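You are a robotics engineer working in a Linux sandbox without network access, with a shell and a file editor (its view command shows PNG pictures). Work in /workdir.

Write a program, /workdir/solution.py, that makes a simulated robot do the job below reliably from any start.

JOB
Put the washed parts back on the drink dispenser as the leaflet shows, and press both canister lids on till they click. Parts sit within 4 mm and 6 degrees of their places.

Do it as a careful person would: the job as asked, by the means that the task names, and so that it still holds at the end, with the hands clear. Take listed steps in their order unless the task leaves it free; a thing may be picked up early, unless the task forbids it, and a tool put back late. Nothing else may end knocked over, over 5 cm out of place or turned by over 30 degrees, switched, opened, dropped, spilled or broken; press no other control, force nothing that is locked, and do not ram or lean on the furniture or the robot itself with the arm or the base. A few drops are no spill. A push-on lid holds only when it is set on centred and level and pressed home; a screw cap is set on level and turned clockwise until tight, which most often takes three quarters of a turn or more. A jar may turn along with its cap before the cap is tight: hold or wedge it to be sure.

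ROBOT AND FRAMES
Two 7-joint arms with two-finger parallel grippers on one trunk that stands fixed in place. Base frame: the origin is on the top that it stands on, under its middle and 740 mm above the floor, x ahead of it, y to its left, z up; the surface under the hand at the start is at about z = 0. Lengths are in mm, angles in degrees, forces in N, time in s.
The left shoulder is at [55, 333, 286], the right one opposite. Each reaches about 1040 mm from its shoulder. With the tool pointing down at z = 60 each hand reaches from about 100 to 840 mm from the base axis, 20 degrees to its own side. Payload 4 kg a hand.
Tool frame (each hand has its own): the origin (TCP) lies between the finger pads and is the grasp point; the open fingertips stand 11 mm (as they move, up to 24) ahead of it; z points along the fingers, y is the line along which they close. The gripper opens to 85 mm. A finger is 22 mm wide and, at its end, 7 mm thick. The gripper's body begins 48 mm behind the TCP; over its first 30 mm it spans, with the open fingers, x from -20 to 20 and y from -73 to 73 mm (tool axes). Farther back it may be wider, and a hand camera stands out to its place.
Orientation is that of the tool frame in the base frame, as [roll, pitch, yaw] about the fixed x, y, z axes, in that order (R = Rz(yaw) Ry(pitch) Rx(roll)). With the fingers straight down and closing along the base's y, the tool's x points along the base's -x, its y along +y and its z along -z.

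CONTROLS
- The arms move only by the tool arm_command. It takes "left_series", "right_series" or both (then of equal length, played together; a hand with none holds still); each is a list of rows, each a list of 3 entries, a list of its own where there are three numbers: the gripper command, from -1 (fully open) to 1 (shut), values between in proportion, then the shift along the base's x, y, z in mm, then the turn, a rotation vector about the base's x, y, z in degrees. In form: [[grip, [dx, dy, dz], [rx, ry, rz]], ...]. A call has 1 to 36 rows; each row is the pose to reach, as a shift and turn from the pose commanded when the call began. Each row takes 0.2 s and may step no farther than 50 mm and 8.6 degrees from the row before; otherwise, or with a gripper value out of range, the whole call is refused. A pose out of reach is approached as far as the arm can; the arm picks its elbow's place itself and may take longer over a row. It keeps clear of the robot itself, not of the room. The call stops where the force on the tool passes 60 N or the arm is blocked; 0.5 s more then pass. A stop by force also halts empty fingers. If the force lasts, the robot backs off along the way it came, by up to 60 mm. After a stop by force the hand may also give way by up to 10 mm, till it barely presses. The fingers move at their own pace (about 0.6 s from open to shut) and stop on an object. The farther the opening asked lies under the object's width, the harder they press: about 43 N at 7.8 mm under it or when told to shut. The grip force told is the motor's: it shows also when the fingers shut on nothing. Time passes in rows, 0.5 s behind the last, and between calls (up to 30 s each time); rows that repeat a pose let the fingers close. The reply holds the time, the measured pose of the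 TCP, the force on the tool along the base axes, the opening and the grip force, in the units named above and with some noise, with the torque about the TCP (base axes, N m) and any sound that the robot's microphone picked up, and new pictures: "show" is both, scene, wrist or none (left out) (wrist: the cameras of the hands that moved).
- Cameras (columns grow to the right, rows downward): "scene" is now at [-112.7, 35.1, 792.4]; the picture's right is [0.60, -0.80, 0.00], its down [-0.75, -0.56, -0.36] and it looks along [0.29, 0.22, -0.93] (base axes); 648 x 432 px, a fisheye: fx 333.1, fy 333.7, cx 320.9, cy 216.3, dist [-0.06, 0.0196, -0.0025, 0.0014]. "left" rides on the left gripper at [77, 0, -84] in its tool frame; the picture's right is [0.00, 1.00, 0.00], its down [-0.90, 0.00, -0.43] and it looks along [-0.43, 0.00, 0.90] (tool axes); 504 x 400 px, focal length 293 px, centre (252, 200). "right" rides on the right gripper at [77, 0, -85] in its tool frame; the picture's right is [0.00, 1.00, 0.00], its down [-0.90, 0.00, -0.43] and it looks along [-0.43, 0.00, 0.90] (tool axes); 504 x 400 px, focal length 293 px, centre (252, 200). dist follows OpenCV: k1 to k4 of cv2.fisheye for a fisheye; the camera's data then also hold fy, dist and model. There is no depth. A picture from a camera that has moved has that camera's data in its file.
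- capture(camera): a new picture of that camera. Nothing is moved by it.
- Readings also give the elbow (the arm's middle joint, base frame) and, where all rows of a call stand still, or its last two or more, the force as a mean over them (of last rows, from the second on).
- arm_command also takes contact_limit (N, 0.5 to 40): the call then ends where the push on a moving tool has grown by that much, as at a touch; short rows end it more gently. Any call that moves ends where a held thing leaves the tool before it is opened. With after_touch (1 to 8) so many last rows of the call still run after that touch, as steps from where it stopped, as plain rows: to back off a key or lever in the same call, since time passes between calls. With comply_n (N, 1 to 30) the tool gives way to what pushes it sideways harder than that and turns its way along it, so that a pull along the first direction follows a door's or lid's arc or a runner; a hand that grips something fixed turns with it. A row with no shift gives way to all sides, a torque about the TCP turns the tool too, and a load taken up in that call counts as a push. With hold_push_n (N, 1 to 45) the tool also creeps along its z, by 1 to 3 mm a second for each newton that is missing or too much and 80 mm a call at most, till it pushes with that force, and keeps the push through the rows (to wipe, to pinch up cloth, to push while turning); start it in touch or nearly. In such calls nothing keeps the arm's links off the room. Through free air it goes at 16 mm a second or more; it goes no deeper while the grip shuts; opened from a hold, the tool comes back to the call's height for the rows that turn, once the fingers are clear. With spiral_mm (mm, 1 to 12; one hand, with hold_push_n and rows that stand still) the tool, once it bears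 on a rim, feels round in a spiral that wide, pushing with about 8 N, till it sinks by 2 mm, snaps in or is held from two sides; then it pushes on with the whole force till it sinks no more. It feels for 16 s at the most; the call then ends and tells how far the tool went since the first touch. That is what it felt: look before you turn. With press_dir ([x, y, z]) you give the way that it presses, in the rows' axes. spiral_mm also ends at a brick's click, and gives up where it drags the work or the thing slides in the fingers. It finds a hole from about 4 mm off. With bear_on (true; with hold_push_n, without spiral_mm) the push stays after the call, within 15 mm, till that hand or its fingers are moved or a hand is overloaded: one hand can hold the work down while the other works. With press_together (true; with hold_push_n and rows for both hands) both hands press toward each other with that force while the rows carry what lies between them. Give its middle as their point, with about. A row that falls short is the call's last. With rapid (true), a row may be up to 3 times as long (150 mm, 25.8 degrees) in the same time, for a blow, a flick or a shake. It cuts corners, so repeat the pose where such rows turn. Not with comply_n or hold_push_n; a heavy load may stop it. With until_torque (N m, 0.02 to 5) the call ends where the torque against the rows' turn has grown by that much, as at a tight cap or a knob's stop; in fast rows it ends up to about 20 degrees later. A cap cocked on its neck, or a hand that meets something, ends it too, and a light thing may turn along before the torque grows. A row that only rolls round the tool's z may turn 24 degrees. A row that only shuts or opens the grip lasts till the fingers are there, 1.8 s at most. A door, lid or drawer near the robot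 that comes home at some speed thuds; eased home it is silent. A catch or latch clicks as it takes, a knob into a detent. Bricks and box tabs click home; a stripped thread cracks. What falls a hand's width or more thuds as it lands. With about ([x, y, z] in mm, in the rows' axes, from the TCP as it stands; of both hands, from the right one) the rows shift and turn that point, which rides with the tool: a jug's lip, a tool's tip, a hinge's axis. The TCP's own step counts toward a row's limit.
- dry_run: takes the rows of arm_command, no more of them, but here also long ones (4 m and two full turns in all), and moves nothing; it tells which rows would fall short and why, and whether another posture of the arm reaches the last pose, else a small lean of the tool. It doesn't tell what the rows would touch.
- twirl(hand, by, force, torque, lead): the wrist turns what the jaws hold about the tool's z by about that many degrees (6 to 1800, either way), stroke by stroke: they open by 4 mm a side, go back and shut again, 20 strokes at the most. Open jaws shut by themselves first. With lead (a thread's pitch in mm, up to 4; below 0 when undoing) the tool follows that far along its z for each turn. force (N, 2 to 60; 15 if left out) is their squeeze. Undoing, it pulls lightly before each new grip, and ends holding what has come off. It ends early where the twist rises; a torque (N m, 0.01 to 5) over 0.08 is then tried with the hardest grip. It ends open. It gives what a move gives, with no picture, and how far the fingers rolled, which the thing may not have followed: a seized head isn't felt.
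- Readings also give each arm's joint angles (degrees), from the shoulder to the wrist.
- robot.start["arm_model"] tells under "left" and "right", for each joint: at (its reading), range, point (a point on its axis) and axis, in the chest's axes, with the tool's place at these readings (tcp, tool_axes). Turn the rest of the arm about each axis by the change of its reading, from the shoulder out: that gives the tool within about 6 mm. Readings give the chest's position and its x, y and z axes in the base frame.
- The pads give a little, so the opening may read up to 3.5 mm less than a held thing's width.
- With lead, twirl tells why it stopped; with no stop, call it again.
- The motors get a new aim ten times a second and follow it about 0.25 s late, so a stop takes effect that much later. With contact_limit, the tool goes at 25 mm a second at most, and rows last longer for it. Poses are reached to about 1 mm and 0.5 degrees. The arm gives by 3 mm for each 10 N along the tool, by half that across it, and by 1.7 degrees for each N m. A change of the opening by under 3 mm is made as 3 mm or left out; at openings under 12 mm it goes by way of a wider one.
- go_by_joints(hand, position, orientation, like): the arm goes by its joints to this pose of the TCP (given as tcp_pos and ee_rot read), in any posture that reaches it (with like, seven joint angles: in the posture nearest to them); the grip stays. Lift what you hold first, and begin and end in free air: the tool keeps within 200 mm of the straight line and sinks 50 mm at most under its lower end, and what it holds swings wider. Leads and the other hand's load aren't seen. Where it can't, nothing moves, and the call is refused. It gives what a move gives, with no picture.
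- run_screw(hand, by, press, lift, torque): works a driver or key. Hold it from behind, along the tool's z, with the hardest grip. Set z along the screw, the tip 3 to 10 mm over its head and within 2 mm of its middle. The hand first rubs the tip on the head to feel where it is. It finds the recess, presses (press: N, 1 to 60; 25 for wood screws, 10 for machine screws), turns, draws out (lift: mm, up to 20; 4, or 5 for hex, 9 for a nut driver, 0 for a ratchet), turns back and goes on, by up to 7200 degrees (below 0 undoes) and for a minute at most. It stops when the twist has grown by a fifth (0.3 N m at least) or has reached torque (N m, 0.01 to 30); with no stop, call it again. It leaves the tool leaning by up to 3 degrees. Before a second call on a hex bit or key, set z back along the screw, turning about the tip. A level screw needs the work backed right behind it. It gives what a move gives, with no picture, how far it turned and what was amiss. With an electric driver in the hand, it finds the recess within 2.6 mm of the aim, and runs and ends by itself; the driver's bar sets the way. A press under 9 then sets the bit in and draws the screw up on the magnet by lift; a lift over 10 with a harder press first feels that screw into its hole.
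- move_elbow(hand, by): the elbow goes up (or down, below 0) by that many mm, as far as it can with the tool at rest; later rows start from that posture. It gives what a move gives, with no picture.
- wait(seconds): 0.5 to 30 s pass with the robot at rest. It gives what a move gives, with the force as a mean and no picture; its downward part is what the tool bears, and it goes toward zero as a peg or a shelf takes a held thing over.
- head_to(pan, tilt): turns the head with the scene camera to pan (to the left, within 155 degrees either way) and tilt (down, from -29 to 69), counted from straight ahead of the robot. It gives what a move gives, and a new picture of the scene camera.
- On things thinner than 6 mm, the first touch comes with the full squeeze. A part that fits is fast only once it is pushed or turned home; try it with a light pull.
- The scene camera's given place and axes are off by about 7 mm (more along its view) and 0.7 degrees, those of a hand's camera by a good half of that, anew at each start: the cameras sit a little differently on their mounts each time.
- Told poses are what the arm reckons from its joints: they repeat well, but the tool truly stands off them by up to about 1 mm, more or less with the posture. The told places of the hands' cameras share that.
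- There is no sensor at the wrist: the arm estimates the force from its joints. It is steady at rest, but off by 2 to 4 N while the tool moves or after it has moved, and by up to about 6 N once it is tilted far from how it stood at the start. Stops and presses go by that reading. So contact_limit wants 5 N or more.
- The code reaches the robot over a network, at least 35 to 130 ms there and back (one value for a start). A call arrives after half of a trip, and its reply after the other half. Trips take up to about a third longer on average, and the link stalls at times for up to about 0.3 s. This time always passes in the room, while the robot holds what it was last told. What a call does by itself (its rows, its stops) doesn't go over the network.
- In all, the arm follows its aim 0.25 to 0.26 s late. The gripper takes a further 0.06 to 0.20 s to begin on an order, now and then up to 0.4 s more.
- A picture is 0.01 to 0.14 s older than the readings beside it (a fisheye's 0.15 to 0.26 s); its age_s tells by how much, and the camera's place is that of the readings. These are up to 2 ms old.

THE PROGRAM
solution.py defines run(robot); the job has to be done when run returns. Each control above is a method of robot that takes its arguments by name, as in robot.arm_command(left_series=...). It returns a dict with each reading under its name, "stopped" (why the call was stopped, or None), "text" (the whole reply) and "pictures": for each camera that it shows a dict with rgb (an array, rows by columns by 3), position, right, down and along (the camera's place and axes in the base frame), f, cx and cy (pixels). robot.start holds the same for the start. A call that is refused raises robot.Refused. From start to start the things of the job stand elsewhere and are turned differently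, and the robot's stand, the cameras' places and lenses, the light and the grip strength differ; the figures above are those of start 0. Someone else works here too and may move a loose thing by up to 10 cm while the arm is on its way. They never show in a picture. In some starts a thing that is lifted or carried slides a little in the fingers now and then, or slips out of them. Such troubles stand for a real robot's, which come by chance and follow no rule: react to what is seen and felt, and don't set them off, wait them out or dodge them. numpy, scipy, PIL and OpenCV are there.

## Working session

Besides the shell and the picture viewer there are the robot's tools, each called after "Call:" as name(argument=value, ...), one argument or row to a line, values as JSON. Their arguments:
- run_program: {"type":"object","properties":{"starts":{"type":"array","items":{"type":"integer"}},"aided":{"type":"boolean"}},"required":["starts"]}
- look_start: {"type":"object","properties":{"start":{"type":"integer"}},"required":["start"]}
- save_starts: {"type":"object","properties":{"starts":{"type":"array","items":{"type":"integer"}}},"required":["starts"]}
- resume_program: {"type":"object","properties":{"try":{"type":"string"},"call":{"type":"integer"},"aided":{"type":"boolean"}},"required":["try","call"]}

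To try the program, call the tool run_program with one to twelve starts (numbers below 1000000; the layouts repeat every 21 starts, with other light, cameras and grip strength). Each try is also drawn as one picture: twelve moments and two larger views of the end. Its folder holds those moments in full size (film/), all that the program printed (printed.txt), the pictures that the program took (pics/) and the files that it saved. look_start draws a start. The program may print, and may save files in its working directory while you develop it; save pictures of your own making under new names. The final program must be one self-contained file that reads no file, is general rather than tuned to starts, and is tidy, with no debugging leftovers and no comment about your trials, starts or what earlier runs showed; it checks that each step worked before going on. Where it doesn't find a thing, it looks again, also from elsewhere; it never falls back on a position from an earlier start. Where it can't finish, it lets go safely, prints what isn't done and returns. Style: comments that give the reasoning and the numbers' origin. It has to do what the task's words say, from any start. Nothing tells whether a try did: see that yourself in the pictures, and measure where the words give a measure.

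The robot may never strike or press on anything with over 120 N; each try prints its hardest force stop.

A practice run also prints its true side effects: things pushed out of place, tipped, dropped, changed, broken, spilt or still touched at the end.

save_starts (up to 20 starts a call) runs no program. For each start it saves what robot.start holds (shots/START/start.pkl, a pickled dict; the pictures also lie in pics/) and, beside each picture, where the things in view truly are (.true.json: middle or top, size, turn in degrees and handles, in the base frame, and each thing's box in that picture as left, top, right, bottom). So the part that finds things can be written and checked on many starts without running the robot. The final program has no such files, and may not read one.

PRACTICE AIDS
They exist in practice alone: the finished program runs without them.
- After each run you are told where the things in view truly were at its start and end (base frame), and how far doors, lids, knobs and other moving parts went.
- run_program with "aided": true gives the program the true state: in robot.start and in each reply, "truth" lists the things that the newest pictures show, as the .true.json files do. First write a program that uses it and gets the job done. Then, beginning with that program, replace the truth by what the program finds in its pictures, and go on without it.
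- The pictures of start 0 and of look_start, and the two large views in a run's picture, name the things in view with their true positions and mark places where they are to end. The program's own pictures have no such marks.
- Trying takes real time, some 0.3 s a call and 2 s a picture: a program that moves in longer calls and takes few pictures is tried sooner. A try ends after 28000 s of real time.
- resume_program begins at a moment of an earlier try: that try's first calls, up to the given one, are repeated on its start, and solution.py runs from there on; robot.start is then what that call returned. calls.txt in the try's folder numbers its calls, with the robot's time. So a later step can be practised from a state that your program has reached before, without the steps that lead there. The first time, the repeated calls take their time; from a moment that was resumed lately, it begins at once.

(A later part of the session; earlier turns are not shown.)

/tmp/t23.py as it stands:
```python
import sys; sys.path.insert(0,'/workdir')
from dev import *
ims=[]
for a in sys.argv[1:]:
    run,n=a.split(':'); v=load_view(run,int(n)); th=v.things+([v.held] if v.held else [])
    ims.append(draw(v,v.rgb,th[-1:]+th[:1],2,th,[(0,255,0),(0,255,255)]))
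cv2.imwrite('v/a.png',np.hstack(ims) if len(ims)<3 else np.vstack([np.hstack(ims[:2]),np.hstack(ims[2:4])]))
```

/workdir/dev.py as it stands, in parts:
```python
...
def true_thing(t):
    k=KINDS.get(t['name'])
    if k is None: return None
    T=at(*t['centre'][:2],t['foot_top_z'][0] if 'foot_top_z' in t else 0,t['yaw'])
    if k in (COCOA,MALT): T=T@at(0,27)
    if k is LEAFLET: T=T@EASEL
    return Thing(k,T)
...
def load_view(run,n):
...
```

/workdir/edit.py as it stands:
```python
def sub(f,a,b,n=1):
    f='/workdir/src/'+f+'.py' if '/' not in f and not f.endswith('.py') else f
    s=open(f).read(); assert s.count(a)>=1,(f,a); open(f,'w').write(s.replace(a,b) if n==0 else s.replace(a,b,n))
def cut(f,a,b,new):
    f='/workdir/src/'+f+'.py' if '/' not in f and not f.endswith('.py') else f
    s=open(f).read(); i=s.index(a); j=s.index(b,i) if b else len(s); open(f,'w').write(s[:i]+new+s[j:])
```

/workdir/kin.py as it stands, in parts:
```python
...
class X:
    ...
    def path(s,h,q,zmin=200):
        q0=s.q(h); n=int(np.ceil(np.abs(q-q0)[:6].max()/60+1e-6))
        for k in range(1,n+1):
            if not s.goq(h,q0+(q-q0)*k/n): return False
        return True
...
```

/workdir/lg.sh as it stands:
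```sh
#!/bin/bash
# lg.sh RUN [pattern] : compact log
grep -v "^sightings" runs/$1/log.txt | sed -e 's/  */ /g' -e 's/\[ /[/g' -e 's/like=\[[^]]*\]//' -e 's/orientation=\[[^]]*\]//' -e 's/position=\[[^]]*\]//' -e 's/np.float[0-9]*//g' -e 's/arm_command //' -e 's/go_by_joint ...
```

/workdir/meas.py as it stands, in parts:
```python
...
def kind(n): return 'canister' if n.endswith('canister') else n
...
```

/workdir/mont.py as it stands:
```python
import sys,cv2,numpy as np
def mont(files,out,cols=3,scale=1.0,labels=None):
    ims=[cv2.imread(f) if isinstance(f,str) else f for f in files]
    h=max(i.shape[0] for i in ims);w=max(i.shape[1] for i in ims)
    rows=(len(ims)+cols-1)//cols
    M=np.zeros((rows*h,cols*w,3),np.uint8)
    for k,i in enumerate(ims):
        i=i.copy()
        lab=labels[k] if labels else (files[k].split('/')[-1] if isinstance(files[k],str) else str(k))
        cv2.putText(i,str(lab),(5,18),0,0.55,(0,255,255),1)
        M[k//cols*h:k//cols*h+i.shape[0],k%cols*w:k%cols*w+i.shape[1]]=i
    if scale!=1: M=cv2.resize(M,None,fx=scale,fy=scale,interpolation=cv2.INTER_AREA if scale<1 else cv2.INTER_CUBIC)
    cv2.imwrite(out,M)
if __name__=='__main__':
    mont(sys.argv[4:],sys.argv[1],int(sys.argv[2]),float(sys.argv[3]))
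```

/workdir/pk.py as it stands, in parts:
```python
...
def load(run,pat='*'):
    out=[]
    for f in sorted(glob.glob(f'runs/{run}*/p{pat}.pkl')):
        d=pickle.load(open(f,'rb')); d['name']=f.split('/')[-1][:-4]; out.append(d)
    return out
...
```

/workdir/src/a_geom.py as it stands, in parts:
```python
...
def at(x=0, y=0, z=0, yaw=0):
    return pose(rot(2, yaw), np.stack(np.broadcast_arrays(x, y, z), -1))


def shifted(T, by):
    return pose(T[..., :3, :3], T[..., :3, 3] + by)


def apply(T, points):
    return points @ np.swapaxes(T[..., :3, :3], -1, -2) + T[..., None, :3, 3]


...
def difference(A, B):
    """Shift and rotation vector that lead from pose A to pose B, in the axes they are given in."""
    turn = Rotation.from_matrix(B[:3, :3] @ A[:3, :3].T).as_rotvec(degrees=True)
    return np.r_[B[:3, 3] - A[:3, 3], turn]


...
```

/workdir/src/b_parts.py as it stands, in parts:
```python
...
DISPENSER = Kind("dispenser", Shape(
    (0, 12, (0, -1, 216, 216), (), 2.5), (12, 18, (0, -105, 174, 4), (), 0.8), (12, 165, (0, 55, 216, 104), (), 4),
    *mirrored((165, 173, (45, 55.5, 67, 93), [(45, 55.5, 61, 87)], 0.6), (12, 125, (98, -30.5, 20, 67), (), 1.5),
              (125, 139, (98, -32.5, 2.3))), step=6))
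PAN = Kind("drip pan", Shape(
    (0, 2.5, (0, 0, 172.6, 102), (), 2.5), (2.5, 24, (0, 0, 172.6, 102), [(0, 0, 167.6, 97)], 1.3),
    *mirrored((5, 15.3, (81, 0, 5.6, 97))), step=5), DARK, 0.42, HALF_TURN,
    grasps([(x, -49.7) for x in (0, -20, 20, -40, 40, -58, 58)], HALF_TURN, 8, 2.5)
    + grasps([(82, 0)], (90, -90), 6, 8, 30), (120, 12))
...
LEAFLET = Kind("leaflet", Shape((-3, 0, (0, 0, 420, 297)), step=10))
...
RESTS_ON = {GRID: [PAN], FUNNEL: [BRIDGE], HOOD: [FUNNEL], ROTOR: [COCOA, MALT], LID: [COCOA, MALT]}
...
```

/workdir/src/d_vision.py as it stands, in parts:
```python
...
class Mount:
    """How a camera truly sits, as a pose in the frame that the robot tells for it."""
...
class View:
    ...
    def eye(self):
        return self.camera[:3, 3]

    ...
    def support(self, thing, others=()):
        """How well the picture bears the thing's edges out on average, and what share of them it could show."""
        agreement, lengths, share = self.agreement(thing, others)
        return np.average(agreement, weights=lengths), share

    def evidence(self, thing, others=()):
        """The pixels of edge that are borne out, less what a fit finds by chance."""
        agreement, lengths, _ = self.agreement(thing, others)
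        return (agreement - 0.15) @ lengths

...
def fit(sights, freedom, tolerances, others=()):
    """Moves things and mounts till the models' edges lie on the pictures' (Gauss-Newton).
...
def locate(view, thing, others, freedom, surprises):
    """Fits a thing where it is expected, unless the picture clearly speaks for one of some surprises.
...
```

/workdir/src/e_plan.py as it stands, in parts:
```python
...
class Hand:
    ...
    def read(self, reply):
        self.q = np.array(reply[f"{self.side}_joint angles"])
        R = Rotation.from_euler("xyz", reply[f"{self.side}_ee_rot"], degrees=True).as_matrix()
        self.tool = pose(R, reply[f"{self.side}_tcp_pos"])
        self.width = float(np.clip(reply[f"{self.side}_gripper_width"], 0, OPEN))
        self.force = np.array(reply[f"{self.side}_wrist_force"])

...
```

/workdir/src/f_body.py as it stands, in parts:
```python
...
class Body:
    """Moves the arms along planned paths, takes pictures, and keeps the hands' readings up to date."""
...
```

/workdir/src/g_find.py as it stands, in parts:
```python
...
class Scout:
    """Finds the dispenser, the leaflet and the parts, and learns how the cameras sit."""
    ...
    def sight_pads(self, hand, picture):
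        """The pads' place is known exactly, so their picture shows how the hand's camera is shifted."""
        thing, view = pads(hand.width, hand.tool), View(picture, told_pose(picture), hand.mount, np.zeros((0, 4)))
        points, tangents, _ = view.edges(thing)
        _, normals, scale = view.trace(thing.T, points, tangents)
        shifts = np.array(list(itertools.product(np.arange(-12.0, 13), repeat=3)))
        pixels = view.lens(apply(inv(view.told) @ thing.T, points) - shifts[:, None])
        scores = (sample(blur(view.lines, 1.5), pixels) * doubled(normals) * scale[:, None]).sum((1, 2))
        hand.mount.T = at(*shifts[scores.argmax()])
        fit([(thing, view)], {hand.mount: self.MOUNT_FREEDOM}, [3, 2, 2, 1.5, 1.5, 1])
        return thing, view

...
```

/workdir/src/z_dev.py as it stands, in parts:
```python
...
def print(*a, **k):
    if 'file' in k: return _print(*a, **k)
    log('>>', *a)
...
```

```bash
cd /workdir; ./lg.sh 024_start27 | sed -n '/FOUND/,/PLAN/p' | cut -c1-200; ./lg.sh 024_start27 "measure|sits|peck|PLAN|preview|does not|view" | sed -n '/PLAN.*pan/,/PLAN.*bridge/p' | cut -c1-200 | grep -v "^ view"; python3 /tmp/t23.py 024_start27:27 024_start27:28 024_start27:29 024_start27:34
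```

```text
FOUND 
 dispenser [317.6 350.1 0. ] -89.9 
 cup grid [139.2 137.8 0. ] 42.4 
 canister lid [366.7 -174.3 -0. ] 113.4 
 canister lid [77.9 -210.1 -0. ] 86.7 
 cocoa canister [405.2 559.7 0. ] -80.3 
 malt canister [152.5 801.4 0. ] -96.0 
 steam hood [291.3 685. 0. ] 0.0 
 steam hood [231.8 554.5 -0. ] -0.0 
 mixing funnel [544. 671.9 0. ] 0.0 
 mixing funnel [278.7 869.8 -0. ] 0.0 
 powder rotor [435. 744.8 -0. ] 80.8 
 drip pan [181.8 -30.7 -0. ] 8.1 
 powder rotor [547.6 854.6 -0. ] 55.9 
 bowl bridge [439.1 22.5 -0. ] 95.3 
 leaflet [626.3 15.2 132.1] -97.8 [-0.35, 2.54, 12.12, -0.11, -0.58, -0.13] [-1.86, -3.34, -1.52, -0.05, 0.06, 0.1]
PLAN 1.1s ('right', 'drip pan', 37, [2.8, -49.7, 34.1], [-0.21, 0.0, -0.98], [52.8, 33.4, 0. , 129.3, -18.7, 27.1, -27.3], [75.4, 58.7, 0. , 60.9, -4. , 48.8, -162.9])
PLAN 1.1s ('right', 'drip pan', 37, [2.8, -49.7, 34.1], [-0.21, 0.0, -0.98], [52.8, 33.4, 0. , 129.3, -18.7, 27.1, -27.3], [75.4, 58.7, 0. , 60.9, -4. , 48.8, -162.9])
preview ('dispenser', [-1.4, -0.1, -0. , 0.2])
measure 0.9s sup 0.42 in hand [1.9 -50.1 34.3] [-180. -0. -168.2] err ([0.1, 0. , 0.4, 0.2], 1)
measure 1.1s sup 0.42 in hand [1.9 -50.2 34.2] [-180. -0. -168.1] err ([0.8, -0.1, 0.7, 0.2], 0)
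measure 1.1s sup 0.36 in hand [1.8 -50.2 34. ] [-179.9 -0. -168.1] err ([0.5, -0.4, 1.4, 0.3], 1)
measure 0.9s sup 0.35 in hand [1.8 -50.1 34.1] [-179.9 -0. -168.1] err ([0.5, 0.1, -0. , 0.3], 0)
>> drip pan peck 0 0 short [-0.3 0.3 -0.2 -0.1 -0.2 0.1]
>> sits [0.3 -1.5 0. -0. 0. 0.3] 0.64 0
PLAN 0.8s ('right', 'cup grid', 24, [-0. , -2.8, 34.3], [0.0, 0.21, -0.98], [73.2, 40.5, 0. , 108.3, -23.2, 26.9, -100.5], [78.1, 67.9, 0. , 36.8, 12.3, 73.2, 98.8])
measure 1.4s sup 0.63 in hand [-0.2 -3. 35.1] [-89.9 -0. -167.7] err ([-0.5, -0.3, 0.6, 0.4], 0) ('dispenser', [-1.1, -0.3, -0. , 0.3]) ('pan', [-0.4, -0.6, -0. , 0.5])
measure 1.8s sup 0.61 in hand [-0.1 -2.9 35. ] [-89.9 -0.1 -167.7] err ([-1. , -0.8, 0.7, 0.4], 0) ('dispenser', [-0.3, -0.3, -0. , 0.3]) ('pan', [-0.3, -0.3, -0. , 0.4])
measure 1.3s sup 0.62 in hand [-0.1 -2.9 35. ] [-89.9 -0.1 -167.7] err ([-0.3, -0.2, -0. , 0.4], 0) ('dispenser', [-0.2, -0.5, -0. , 0.2]) ('pan', [-0.3, -0.1, -0. , 0.3])
measure 1.2s sup 0.60 in hand [-0.1 -3. 35. ] [-89.8 -0.1 -167.7] err ([-0.9, -1. , -0.3, 0.5], 0) ('dispenser', [-0.4, -0.1, -0. , 0.3]) ('pan', [0.1, 0.3, -0. , 0.4])
>> cup grid peck 0 0 short [0.1 0.8 -0.8 -0.1 -0. 0.1]
>> sits [-1.2 -2.1 0. -0. 0. 0.2] 0.75 0
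PLAN 0.4s ('left', 'bowl bridge', 17, [0. , 0. , 35.5], [0.0, 0.0, -1.0], [38.9, 43.7, 0. , 97.4, -0. , 38.9, -44.2], [-5.3, 2.8, 0. , 135.9, -0. , 41.4, 5. ])
```

View /workdir/v/a.png

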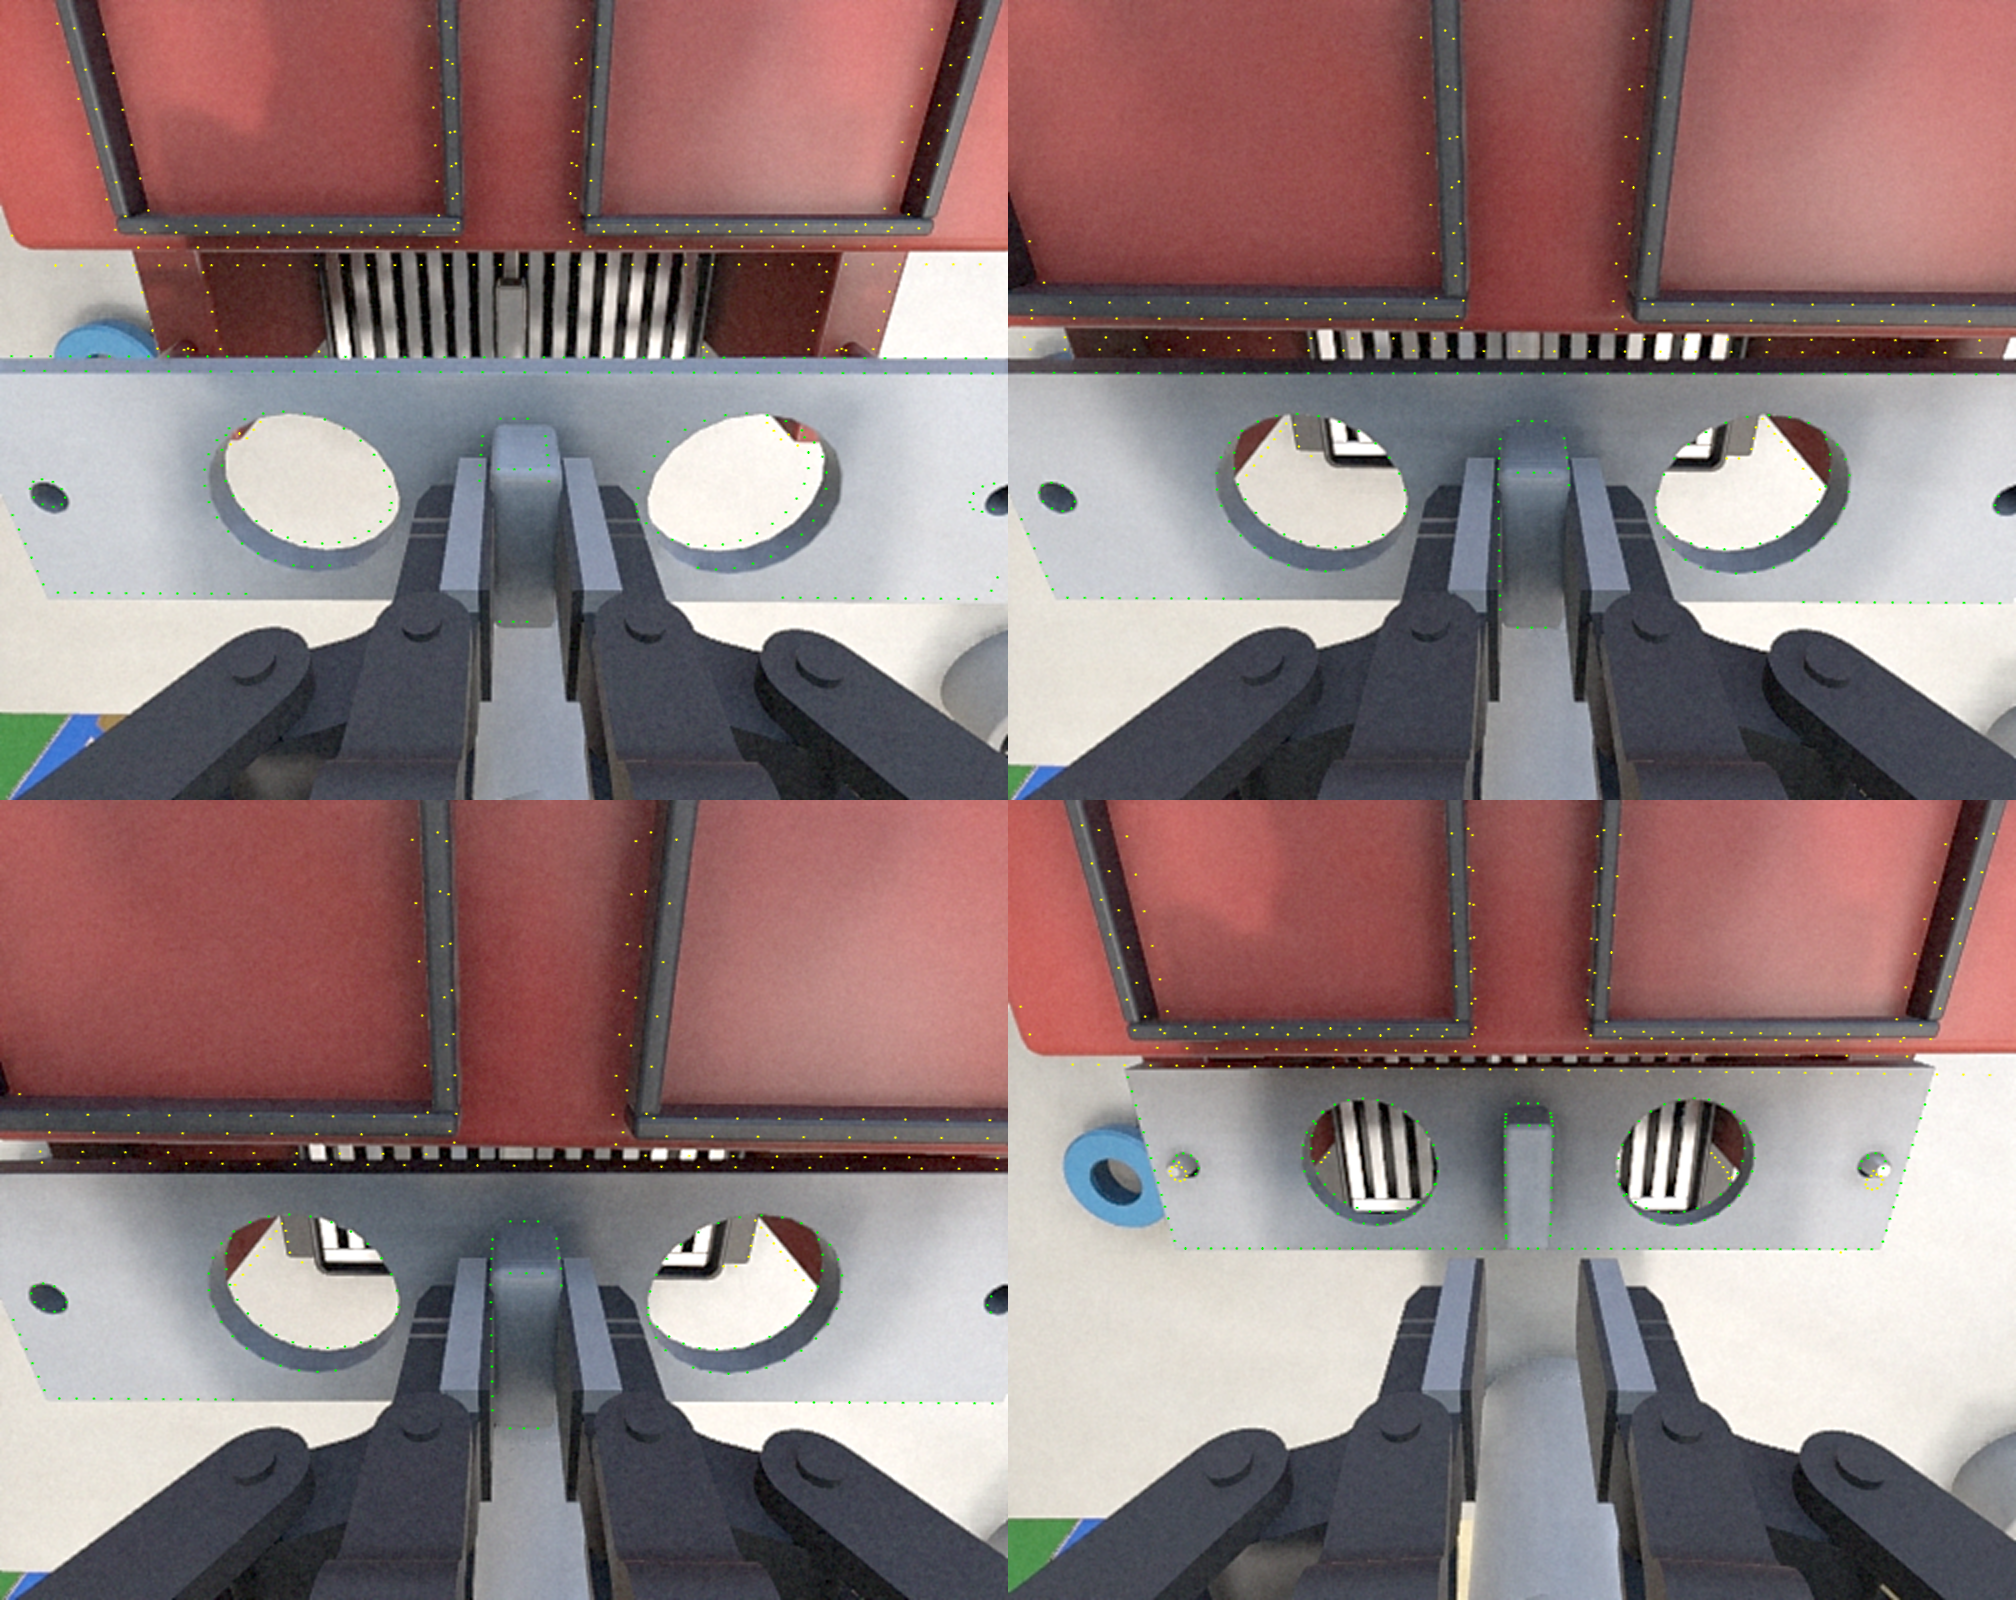

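```bash
cd /workdir; cat > /tmp/t35.py <<'EOF'
import sys; sys.path.insert(0,'/workdir')
from dev import *
from multiprocessing import Pool
np.set_printoptions(precision=2)
# reference mount from true poses over many views
def one(run):
    N=len(glob.glob(f'runs/{run}/v*.pkl')); out=''; ref={}
    V=[load_view(run,n) for n in range(3,min(N,70))]
    for side in ('left','right'):
        vs=[v for v in V if v.side==side and v.truth]
        if len(vs)<4: continue
        used=vs[-1].mount.T; m=Mount(); m.T=used; sights=[]
        for v in vs:
            v.mount=m; th=[t for t in map(true_thing,[t for t in v.truth if t.get('tilt',0)<1]) if t and t.kind is not LEAFLET and (t.loose or t.kind is DISPENSER)]
            if v.held: continue
            sights+=[(t,v) for t in th if np.prod(v.support(t,th))>0.08 and norm(t.T[:3,3]-v.eye)<500 and t.kind is not DISPENSER]
        fit(sights,{m:[3,3,3,1,1,1]},[8,6,4,4,3,3,2,2,2])
        P=np.array([[0,30,130.],[0,0,250],[0,0,450]])
        out+=f'{run} {side} {len(sights)} used {difference(np.eye(4),used)} ref-used {difference(used,m.T)} near {apply(used,P)[0]-apply(m.T,P)[0]}\n'; ref[side]=m.T
    pickle.dump(ref,open(f'/tmp/ref_{run}.pkl','wb'))
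    return out
with Pool(2) as p:
    for o in p.imap(one,[os.path.basename(d) for a in sys.argv[1:] for d in sorted(glob.glob(f'runs/{a}*'))]): print(o,end='',flush=True)
EOF
python3 /tmp/t35.py 024 022
```

```text
024_start22 left 51 used [-1.65 -1.28 -9.88  0.17 -0.29  0.33] ref-used [-0.25  0.23 -0.39  0.06  0.01  0.05] near [ 0.26 -0.09  0.36]
024_start22 right 18 used [  0.24  -1.55 -13.93   0.1    0.     0.13] ref-used [-0.24 -0.63  0.52 -0.06  0.05  0.04] near [ 0.15  0.5  -0.49]
024_start25 left 63 used [-2.72 -3.08  6.12 -0.05  0.02  0.19] ref-used [-0.71  0.07 -0.17  0.02  0.09 -0.07] near [ 0.48 -0.03  0.16]
024_start25 right 8 used [-3.15 -2.46  2.16  0.13 -0.41  0.25] ref-used [-0.56 -0.82 -0.99 -0.13  0.05  0.23] near [0.55 0.53 1.06]
024_start26 left 59 used [-0.1  -0.22 -5.26 -0.04  0.02 -0.04] ref-used [-0.12 -0.02  0.   -0.    0.02 -0.03] near [ 0.05  0.01 -0.  ]
024_start26 right 20 used [ 1.75 -0.35  2.65  0.22 -0.17  0.28] ref-used [-0.33 -0.03 -0.46 -0.01 -0.02  0.09] near [0.43 0.   0.47]
024_start27 left 35 used [-0.35  2.54 12.12 -0.11 -0.58 -0.13] ref-used [-2.2   2.36  3.08  0.16  0.15  0.1 ] near [ 1.9  -2.   -3.16]
024_start27 right 18 used [-1.86 -3.34 -1.52 -0.05  0.06  0.1 ] ref-used [-0.3   0.29  0.09  0.02 -0.19  0.22] near [ 0.84 -0.25 -0.1 ]
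024_start28 left 56 used [-3.27 -1.39  5.37  0.02 -0.67  0.01] ref-used [ 0.64 -0.13  0.13 -0.01 -0.13  0.05] near [-0.32  0.12 -0.12]
024_start28 right 10 used [ 1.45 -0.76 -8.19 -0.24 -0.34 -0.25] ref-used [ 0.41 -0.59 -0.15 -0.07 -0.07  0.04] near [-0.22  0.42  0.19]
024_start29 left 72 used [ 1.3   0.6   7.55 -0.02  0.23 -0.07] ref-used [ 0.37 -0.25 -0.01 -0.03 -0.01  0.07] near [-0.31  0.19  0.03]
024_start30 left 61 used [-3.4  -0.05 -4.84  0.27  0.12 -0.19] ref-used [-0.64 -0.04 -0.02 -0.01  0.12 -0.06] near [0.35 0.01 0.03]
024_start30 right 25 used [-2.18  1.5  -2.78 -0.19 -0.03 -0.12] ref-used [ 0.02 -0.16 -1.09 -0.03  0.03  0.03] near [-0.06  0.09  1.1 ]
024_start34 left 58 used [-5.94 -3.05  2.2  -0.05 -0.09 -0.12] ref-used [-0.47 -0.76 -0.78 -0.11  0.05  0.22] near [0.48 0.51 0.84]
024_start34 right 22 used [-0.78  0.17 -1.31 -0.1  -0.09 -0.09] ref-used [ 0.64 -0.35 -0.66 -0.02 -0.27  0.02] near [-0.01  0.29  0.68]
022_start21 left 49 used [ 0.85 -4.4  -3.35 -0.14  0.14 -0.22] ref-used [ 0.26 -0.23 -0.41 -0.07 -0.07  0.07] near [-0.08  0.07  0.44]
022_start21 right 48 used [-1.23 -0.57  0.76 -0.16  0.06 -0.02] ref-used [ 0.57 -0.22 -0.03 -0.03 -0.13  0.06] near [-0.23  0.16  0.04]
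022_start23 left 41 used [ -0.98   4.36 -13.21   0.31   0.18  -0.09] ref-used [-2.07  0.15 -0.12  0.1   0.42 -0.43] near [0.9  0.1  0.08]
022_start23 right 27 used [-1.28  0.12  0.76 -0.34  0.01 -0.59] ref-used [ 0.91  0.27 -0.2   0.32 -0.12  0.44] near [-0.4   0.46  0.02]
022_start24 left 86 used [  2.72   3.42 -10.64  -0.22  -0.29  -0.3 ] ref-used [ 1.08  0.14  0.67  0.   -0.16 -0.12] near [-0.77 -0.13 -0.67]
022_start28 left 76 used [-3.39 -1.4   5.57  0.01 -0.64 -0.04] ref-used [ 1.12  0.11 -0.25  0.09 -0.25  0.11] near [-0.51  0.1   0.21]
022_start28 right 37 used [ 1.49 -0.39 -7.94 -0.06 -0.38 -0.3 ] ref-used [ 1.94  0.45 -0.39 -0.08 -0.24 -0.03] near [-1.41 -0.63  0.43]
022_start31 left 33 used [-1.2  -3.15  9.6  -0.06  0.46  0.03] ref-used [-0.18 -0.56 -0.7  -0.1   0.07 -0.08] near [-0.03  0.34  0.75]
022_start31 right 35 used [ 1.2  -3.81 -2.8   0.21 -0.13 -0.38] ref-used [-1.03  0.62  0.01  0.02  0.04 -0.01] near [ 0.93 -0.56 -0.03]
022_start32 left 93 used [-2.97 -0.08 -0.92 -0.01  0.42 -0.04] ref-used [-0.24 -0.53  0.28 -0.14 -0.04  0.  ] near [ 0.33  0.21 -0.2 ]
022_start34 right 24 used [-0.72  0.16 -1.31 -0.1  -0.12 -0.09] ref-used [-0.29 -0.47 -0.5  -0.04 -0.03  0.06] near [0.39 0.37 0.53]
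022_start37 left 88 used [ 0.51  1.29  0.45 -0.04  0.22 -0.02] ref-used [-0.65 -0.31 -0.28 -0.06 -0.   -0.23] near [0.54 0.17 0.31]
```

```bash
cd /workdir; python3 - <<'EOF'
import sys; sys.path.insert(0,'/workdir')
from edit import *
sub('g_find','''        shifts = np.array(list(itertools.product(np.arange(-12.0, 13), repeat=3)))
''','''        across, along = np.arange(-11.0, 12), np.arange(-27, 28, 1.5)  # it is least sure along its view
        shifts = np.array(list(itertools.product(across, across, along)))
''')
EOF
ls shots | wc -l; cat /tmp/t19.py; cat > /tmp/t36.py <<'EOF'
import sys; sys.path.insert(0,'/workdir')
from dev import *
from multiprocessing import Pool
def one(f):
    st=pickle.load(open(f,'rb')); b=Body(type('R',(),dict(start=st))); s=Scout(b)
    return [(f,h.side,round(float(v.support(t)[0]),2),difference(np.eye(4),h.mount.T)) for h,(t,v) in zip(b.hands,s.pad_sights)]
with Pool(2) as p: R=sum(p.map(one,[f for a in sys.argv[1:] for f in sorted(glob.glob(a+'/start.pkl'))]),[])
R.sort(key=lambda r:r[2]); print(len(R),np.percentile([r[2] for r in R],[5,25,50,75]).round(2).tolist(),np.std([r[3] for r in R],0),np.abs([r[3] for r in R]).max(0))
for r in R[:10]: print(*r)
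for r in R:
    if '27' in r[0]: print(*r)
EOF
python3 /tmp/t36.py "shots/*" "runs/02[24]*"
```

```text
40
__import__('sys').path.insert(0,'/workdir')
from dev import *
for d in sorted(os.listdir('shots'),key=int):
    st=pickle.load(open(f'shots/{d}/start.pkl','rb'))
    b=Body(type('R',(),dict(start=st))); s=Scout(b); D=true_D(int(d)); t0=time.time()
    try: s.find_dispenser(); t=b.room.dispenser; print(d,f'e {norm(t.T[:2,3]-D.T[:2,3]):.0f} {difference(D.T,t.T)[5]:.0f} {time.time()-t0:.0f}s',end=' | ')
    except Exception as e: print(d,repr(e)[:60],end=' | ')
112 [0.39, 0.44, 0.46, 0.49] [2.5 2.5 5.8 0.1 0.1 0.1] [ 5.9  7.1 15.3  0.2  0.3  0.4]
shots/31/start.pkl left 0.36 [-0.2 -2.6 10.2  0.1  0.2  0.2]
runs/022_start31/start.pkl left 0.36 [-0.2 -2.6 10.2  0.1  0.2  0.2]
shots/24/start.pkl left 0.38 [  2.4   3.8 -11.    0.   -0.1  -0.3]
runs/022_start24/start.pkl left 0.38 [  2.4   3.8 -11.    0.   -0.1  -0.3]
shots/26/start.pkl left 0.39 [-0.4 -0.4 -5.4 -0.1  0.1 -0.1]
shots/36/start.pkl left 0.39 [-0.7 -0.5  8.4  0.  -0.1 -0.1]
runs/024_start26/start.pkl left 0.39 [-0.4 -0.4 -5.4 -0.1  0.1 -0.1]
shots/15/start.pkl left 0.4 [ 4.4 -0.1 -0.4 -0.1 -0.  -0. ]
shots/21/start.pkl left 0.4 [ 1.1 -4.3 -3.2 -0.   0.  -0.1]
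shots/37/start.pkl left 0.4 [ 0.7  1.   0.9 -0.1  0.1 -0.1]
shots/27/start.pkl left 0.47 [-3.4  4.8 15.3  0.2 -0.1 -0.1]
runs/024_start27/start.pkl left 0.47 [-3.4  4.8 15.3  0.2 -0.1 -0.1]
shots/27/start.pkl right 0.5 [-2.  -3.5 -1.  -0.2  0.1  0.1]
runs/024_start27/start.pkl right 0.5 [-2.  -3.5 -1.  -0.2  0.1  0.1]
```

```bash
cd /workdir; ./lg.sh 024_start27 "sits|peck" | cut -c1-200 | tail -28 | head -12; echo; grep -h "sits .* 1$" runs/02[024]*/log.txt runs/019*/log.txt runs/021*/log.txt | cut -c1-100 | tr -s ' '; cat /tmp/t27.py
```

```text
>> steam hood peck 0 0 short [0.8 0.3 9.3 0.1 -0. -0.1]
>> steam hood peck 0 0 short [1.1 0.9 8. 2.1 2. 0.4]
>> steam hood peck 1.5 0 short [-0.4 -1.8 1.3 -0.1 0. -0.1]
>> sits [-0.6 -0.5 -0. -0. 0. -0. ] 0.53 0
>> cocoa canister peck 0 0 short [0.2 0.8 -0.6 0. -0.1 0.3]
>> sits [-0.2 1.4 2.2 0. 0.2 0.2] 0.67 1
>> cocoa canister peck 0 0 short [0.4 0.5 -0.7 0.3 0. 0.2]
>> sits [-0.5 1.4 1.8 0.1 0.3 -0.2] 0.65 1
>> cocoa canister peck 0 0 short [0.2 -0.1 -0.8 0.3 0. 0.1]
>> sits [0.3 1.4 2. 0.1 0.2 -0.1] 0.65 1
>> cocoa canister peck 0 0 short [0. 0.6 2.1 0. 0.3 0.1]
>> sits [0.1 -0. 1.8 -0.1 0.3 -0.1] 0.63 1

>> sits [0.5 2.1 2.3 0.1 0.2 0.8] 0.57 1
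>> sits [-0.2 1.4 2.2 0. 0.2 0.2] 0.67 1
>> sits [-0.5 1.4 1.8 0.1 0.3 -0.2] 0.65 1
>> sits [ 0.3 1.4 2. 0.1 0.2 -0.1] 0.65 1
>> sits [ 0.1 -0. 1.8 -0.1 0.3 -0.1] 0.63 1
>> sits [-1. 1.6 2. 0.1 0.2 0.2] 0.66 1
>> sits [-0.1 2.2 2. 0.2 0.2 -0.1] 0.67 1
>> sits [-0.1 2. 2.2 0.2 0.2 0.1] 0.64 1
>> sits [-0.4 -0.1 2.1 -0.2 0.2 -0.1] 0.65 1
>> sits [-0.3 1.1 2.1 0.1 0.3 -0.3] 0.68 1
>> sits [ 0.1 1.2 2.2 0.2 0.2 -0.1] 0.66 1
>> sits [-0.2 2. 2.1 0.2 0.2 -0.1] 0.66 1
>> sits [-0.2 2. 1.9 0.1 0.2 -0. ] 0.62 1
>> sits [-0.3 -0.5 1.1 0.6 2.2 -0.6] 0.73 1
import sys; sys.path.insert(0,'/workdir')
import dev
from dev import *
from multiprocessing import Pool
dev.print=lambda *a,**k:None
def one(a):
    run,n=a; f=f'/workdir/runs/{run}/v{n:03d}.pkl'; d=pickle.load(open(f,'rb'))
    if d['side']=='scene' or not any(h[0]==d['side'] and h[4] for h in d['hands']): return
    v=load_view(run,n); k=v.held.kind
    c=[t for t in d['truth'] or [] if t['name']==k.name]
    if not c: return
    t=min(c,key=lambda t:norm(true_thing(t).T[:3,3]-v.held.T[:3,3]))
    class H: pass
    h=H(); h.knocked=False; h.tool=v.tool; h.width=v.width; h.load=Thing(k,inv(v.tool)@v.held.T); h.grasp=Grasp(*d['grasp'])
    job=Job.__new__(Job); job.room=Room(); job.room.things=v.things; job.body=type('B',(),dict(look=lambda s,h:v))()
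    before=h.load.T; s=job.measure(h); T=h.tool@h.load.T; tilt=np.degrees(np.arccos(min(1,T[2,2]))); piv=norm(difference(before,h.load.T)[3:])
    if abs(tilt-t['tilt'])>3 or piv>2: return f"{run} {n} {k.name} sup {s:.2f} tilt {tilt:.0f} true {t['tilt']} change {piv:.0f} err {(T-true_thing(t).T)[:3,3]}"
    return ''
jobs=[(run,int(f[-7:-4])) for run in sys.argv[1:] for f in sorted(glob.glob(f'/workdir/runs/{run}/v*.pkl'))]
with Pool(2) as p: r=[x for x in p.map(one,jobs) if x is not None]
print(len(r)); print('\n'.join(x for x in r if x))grep: runs/019*/log.txt: No such file or directory
```

```bash
cd /workdir; cat > /tmp/t37.py <<'EOF'
import sys; sys.path.insert(0,'/workdir')
import dev
from dev import *
from multiprocessing import Pool
dev.print=lambda *a,**k:None
SL=at(*np.array(list(itertools.product(range(-4,5),repeat=2))).T)
def one(a):
    run,n=a; f=f'/workdir/runs/{run}/v{n:03d}.pkl'; d=pickle.load(open(f,'rb'))
    if d['side']=='scene' or not any(h[0]==d['side'] and h[4] for h in d['hands']): return []
    v=load_view(run,n); k=v.held.kind; D=v.things[0]; rng=np.random.default_rng(n)
    if k is PAN or norm((v.held.T-D.T)[:2,3])>130: return []
    seat=inv(D.T)@v.held.T
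    B=[D]+[t for t in v.things if t.kind in RESTS_ON.get(k,()) and t.seat is not None and abs(t.seat[0,3]-seat[0,3])<50]
    t=B[-1]; things=v.things+[v.held]; T0=t.T; out=[]
    c=[true_thing(x) for x in v.truth if x['name'].endswith(t.kind.name)]
    if not c: return []
    true=min(c,key=lambda x:norm((x.T-T0)[:3,3])).T
    a=rng.uniform(0,6.3)
    for P in (T0,shifted(T0,(3*np.cos(a),3*np.sin(a),0))):
        for mode in (0,1):
            t.T=P; F=[1,1,0,0,0,0.3]
            if mode: locate(v,t,things,F,[(P@SL,F,0.08)])
            else: fit([(t,v)],{t:F},[5,3,2,2,1.5,1.5],things)
            ev=v.evidence(t,things)
            if ev<50: t.T=P
            out.append(norm((t.T-true)[:2,3]))
    return [(k.name,run,n,ev,*out)]
jobs=[(run,int(f[-7:-4])) for run in sys.argv[1:] for f in sorted(glob.glob(f'/workdir/runs/{run}/v*.pkl'))]
with Pool(2) as p: R=sum(p.map(one,jobs),[])
for k in dict.fromkeys(r[0] for r in R):
    E=np.array([r[3:] for r in R if r[0]==k]); print(k,len(E),'ev',np.percentile(E[:,0],[5,50]),'mean',E[:,1:].mean(0).round(2).tolist(),'>2.2',(E[:,1:]>2.2).sum(0))
for r in R:
    if r[5]>r[4]+0.8: print(r[:3],np.array(r[3:]))
EOF
time python3 /tmp/t37.py 024_start25 024_start26 024_start28 024_start29 024_start30 024_start34 022_start21 022_start23 022_start31
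```

```text
cup grid 37 ev [178.  316.6] mean [1.01, 1.19, 2.66, 2.59] >2.2 [ 1  3 22 19]
bowl bridge 40 ev [346.7 750.7] mean [0.66, 0.65, 1.56, 0.75] >2.2 [ 0  0 14  0]
mixing funnel 65 ev [122.9 231.2] mean [0.54, 0.54, 0.74, 0.58] >2.2 [0 0 4 0]
steam hood 69 ev [ 23.2 161.8] mean [0.47, 0.47, 2.2, 0.77] >2.2 [ 0  0 44  7]
cocoa canister 36 ev [412.9 905.1] mean [0.61, 0.61, 2.45, 0.66] >2.2 [ 0  0 24  1]
malt canister 31 ev [293.6 538.1] mean [0.61, 0.61, 1.54, 0.76] >2.2 [0 0 8 1]
powder rotor 96 ev [426.9 558.1] mean [0.57, 0.57, 1.92, 0.58] >2.2 [ 0  0 46  0]
canister lid 73 ev [ 49.5 146. ] mean [0.51, 0.53, 2.72, 0.97] >2.2 [ 0  1 60 14]
('canister lid', '024_start29', 132) [58.2  0.6  2.4  0.5  0.5]
('cup grid', '022_start21', 34) [298.2   0.6   2.3   1.5   1.5]
('cup grid', '022_start21', 35) [243.4   0.2   5.3   4.4   4.4]
real	1m22.894s
user	2m35.369s
sys	0m1.547s
```

```bash
cd /workdir; python3 - <<'EOF'
s=open('/tmp/t37.py').read()
i=s.index('    for P in (T0'); j=s.index('    return [(k.name')
s=s[:i]+'''    S=[x for x in v.things if x.seat is not None]; T00=[x.T for x in S]
    for P in (np.zeros(3),(3*np.cos(a),3*np.sin(a),0)):
        for mode in (0,1,2):
            for x,T in zip(S,T00): x.T=shifted(T,P)
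            F=[1,1,0,0,0,0.3]
            for x in B:
                b=x.T
                if x is D or mode==1: locate(v,x,things,F,[(b@SL,F,0.08)])
                elif mode==2: locate(v,x,things,F,[(b@SL,F,0.2)])
                else: fit([(x,v)],{x:F},[5,3,2,2,1.5,1.5],things)
                ev=v.evidence(x,things)
                if ev<50: x.T=b
                if x is D:
                    for y in S:
                        if y is not D: y.T=D.T@inv(b)@y.T
            out.append(norm((t.T-true)[:2,3]))
'''+s[j:]
s=s.replace("if r[5]>r[4]+0.8","if max(r[4:7])>2")
open('/tmp/t38.py','w').write(s)
EOF
time python3 /tmp/t38.py 024_start25 024_start26 024_start28 024_start29 024_start30 024_start34 022_start21 022_start23 022_start31
```

```text
cup grid 37 ev [163.1 299.1] mean [1.09, 1.29, 1.09, 1.31, 1.38, 1.17] >2.2 [2 4 2 4 4 2]
bowl bridge 40 ev [345.8 738.3] mean [0.65, 0.65, 0.65, 0.77, 0.77, 0.77] >2.2 [0 0 0 0 0 0]
mixing funnel 65 ev [125.5 238.7] mean [0.55, 0.55, 0.55, 0.55, 0.55, 0.55] >2.2 [0 0 0 0 0 0]
steam hood 69 ev [ 19.  167.8] mean [0.48, 0.48, 0.48, 0.76, 0.59, 0.59] >2.2 [0 0 0 6 2 2]
cocoa canister 36 ev [382.5 895.5] mean [0.61, 0.61, 0.61, 0.66, 0.66, 0.66] >2.2 [0 0 0 1 1 1]
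malt canister 31 ev [285.  505.7] mean [0.61, 0.61, 0.61, 0.66, 0.66, 0.66] >2.2 [0 0 0 1 1 1]
powder rotor 96 ev [431.7 562.2] mean [0.57, 0.57, 0.57, 0.68, 0.57, 0.59] >2.2 [0 0 0 4 0 1]
canister lid 73 ev [ 50.9 154.1] mean [0.5, 0.5, 0.49, 0.65, 0.57, 0.62] >2.2 [0 0 0 3 2 3]
('cup grid', '024_start26', 21) [286.7   2.1   2.1   2.1   1.8   1.8   1.8]
('cup grid', '024_start28', 29) [360.4   2.6   2.6   2.6   2.6   2.6   2.6]
('cup grid', '024_start34', 21) [265.2   2.4   3.6   2.4   1.3   1.3   1.3]
('cup grid', '022_start21', 34) [149.8   1.    2.5   1.    0.6   0.6   0.6]
('cup grid', '022_start21', 35) [155.3   0.3   5.2   0.3   0.3   5.2   0.3]
real	5m26.696s
user	10m18.970s
sys	0m3.160s
```

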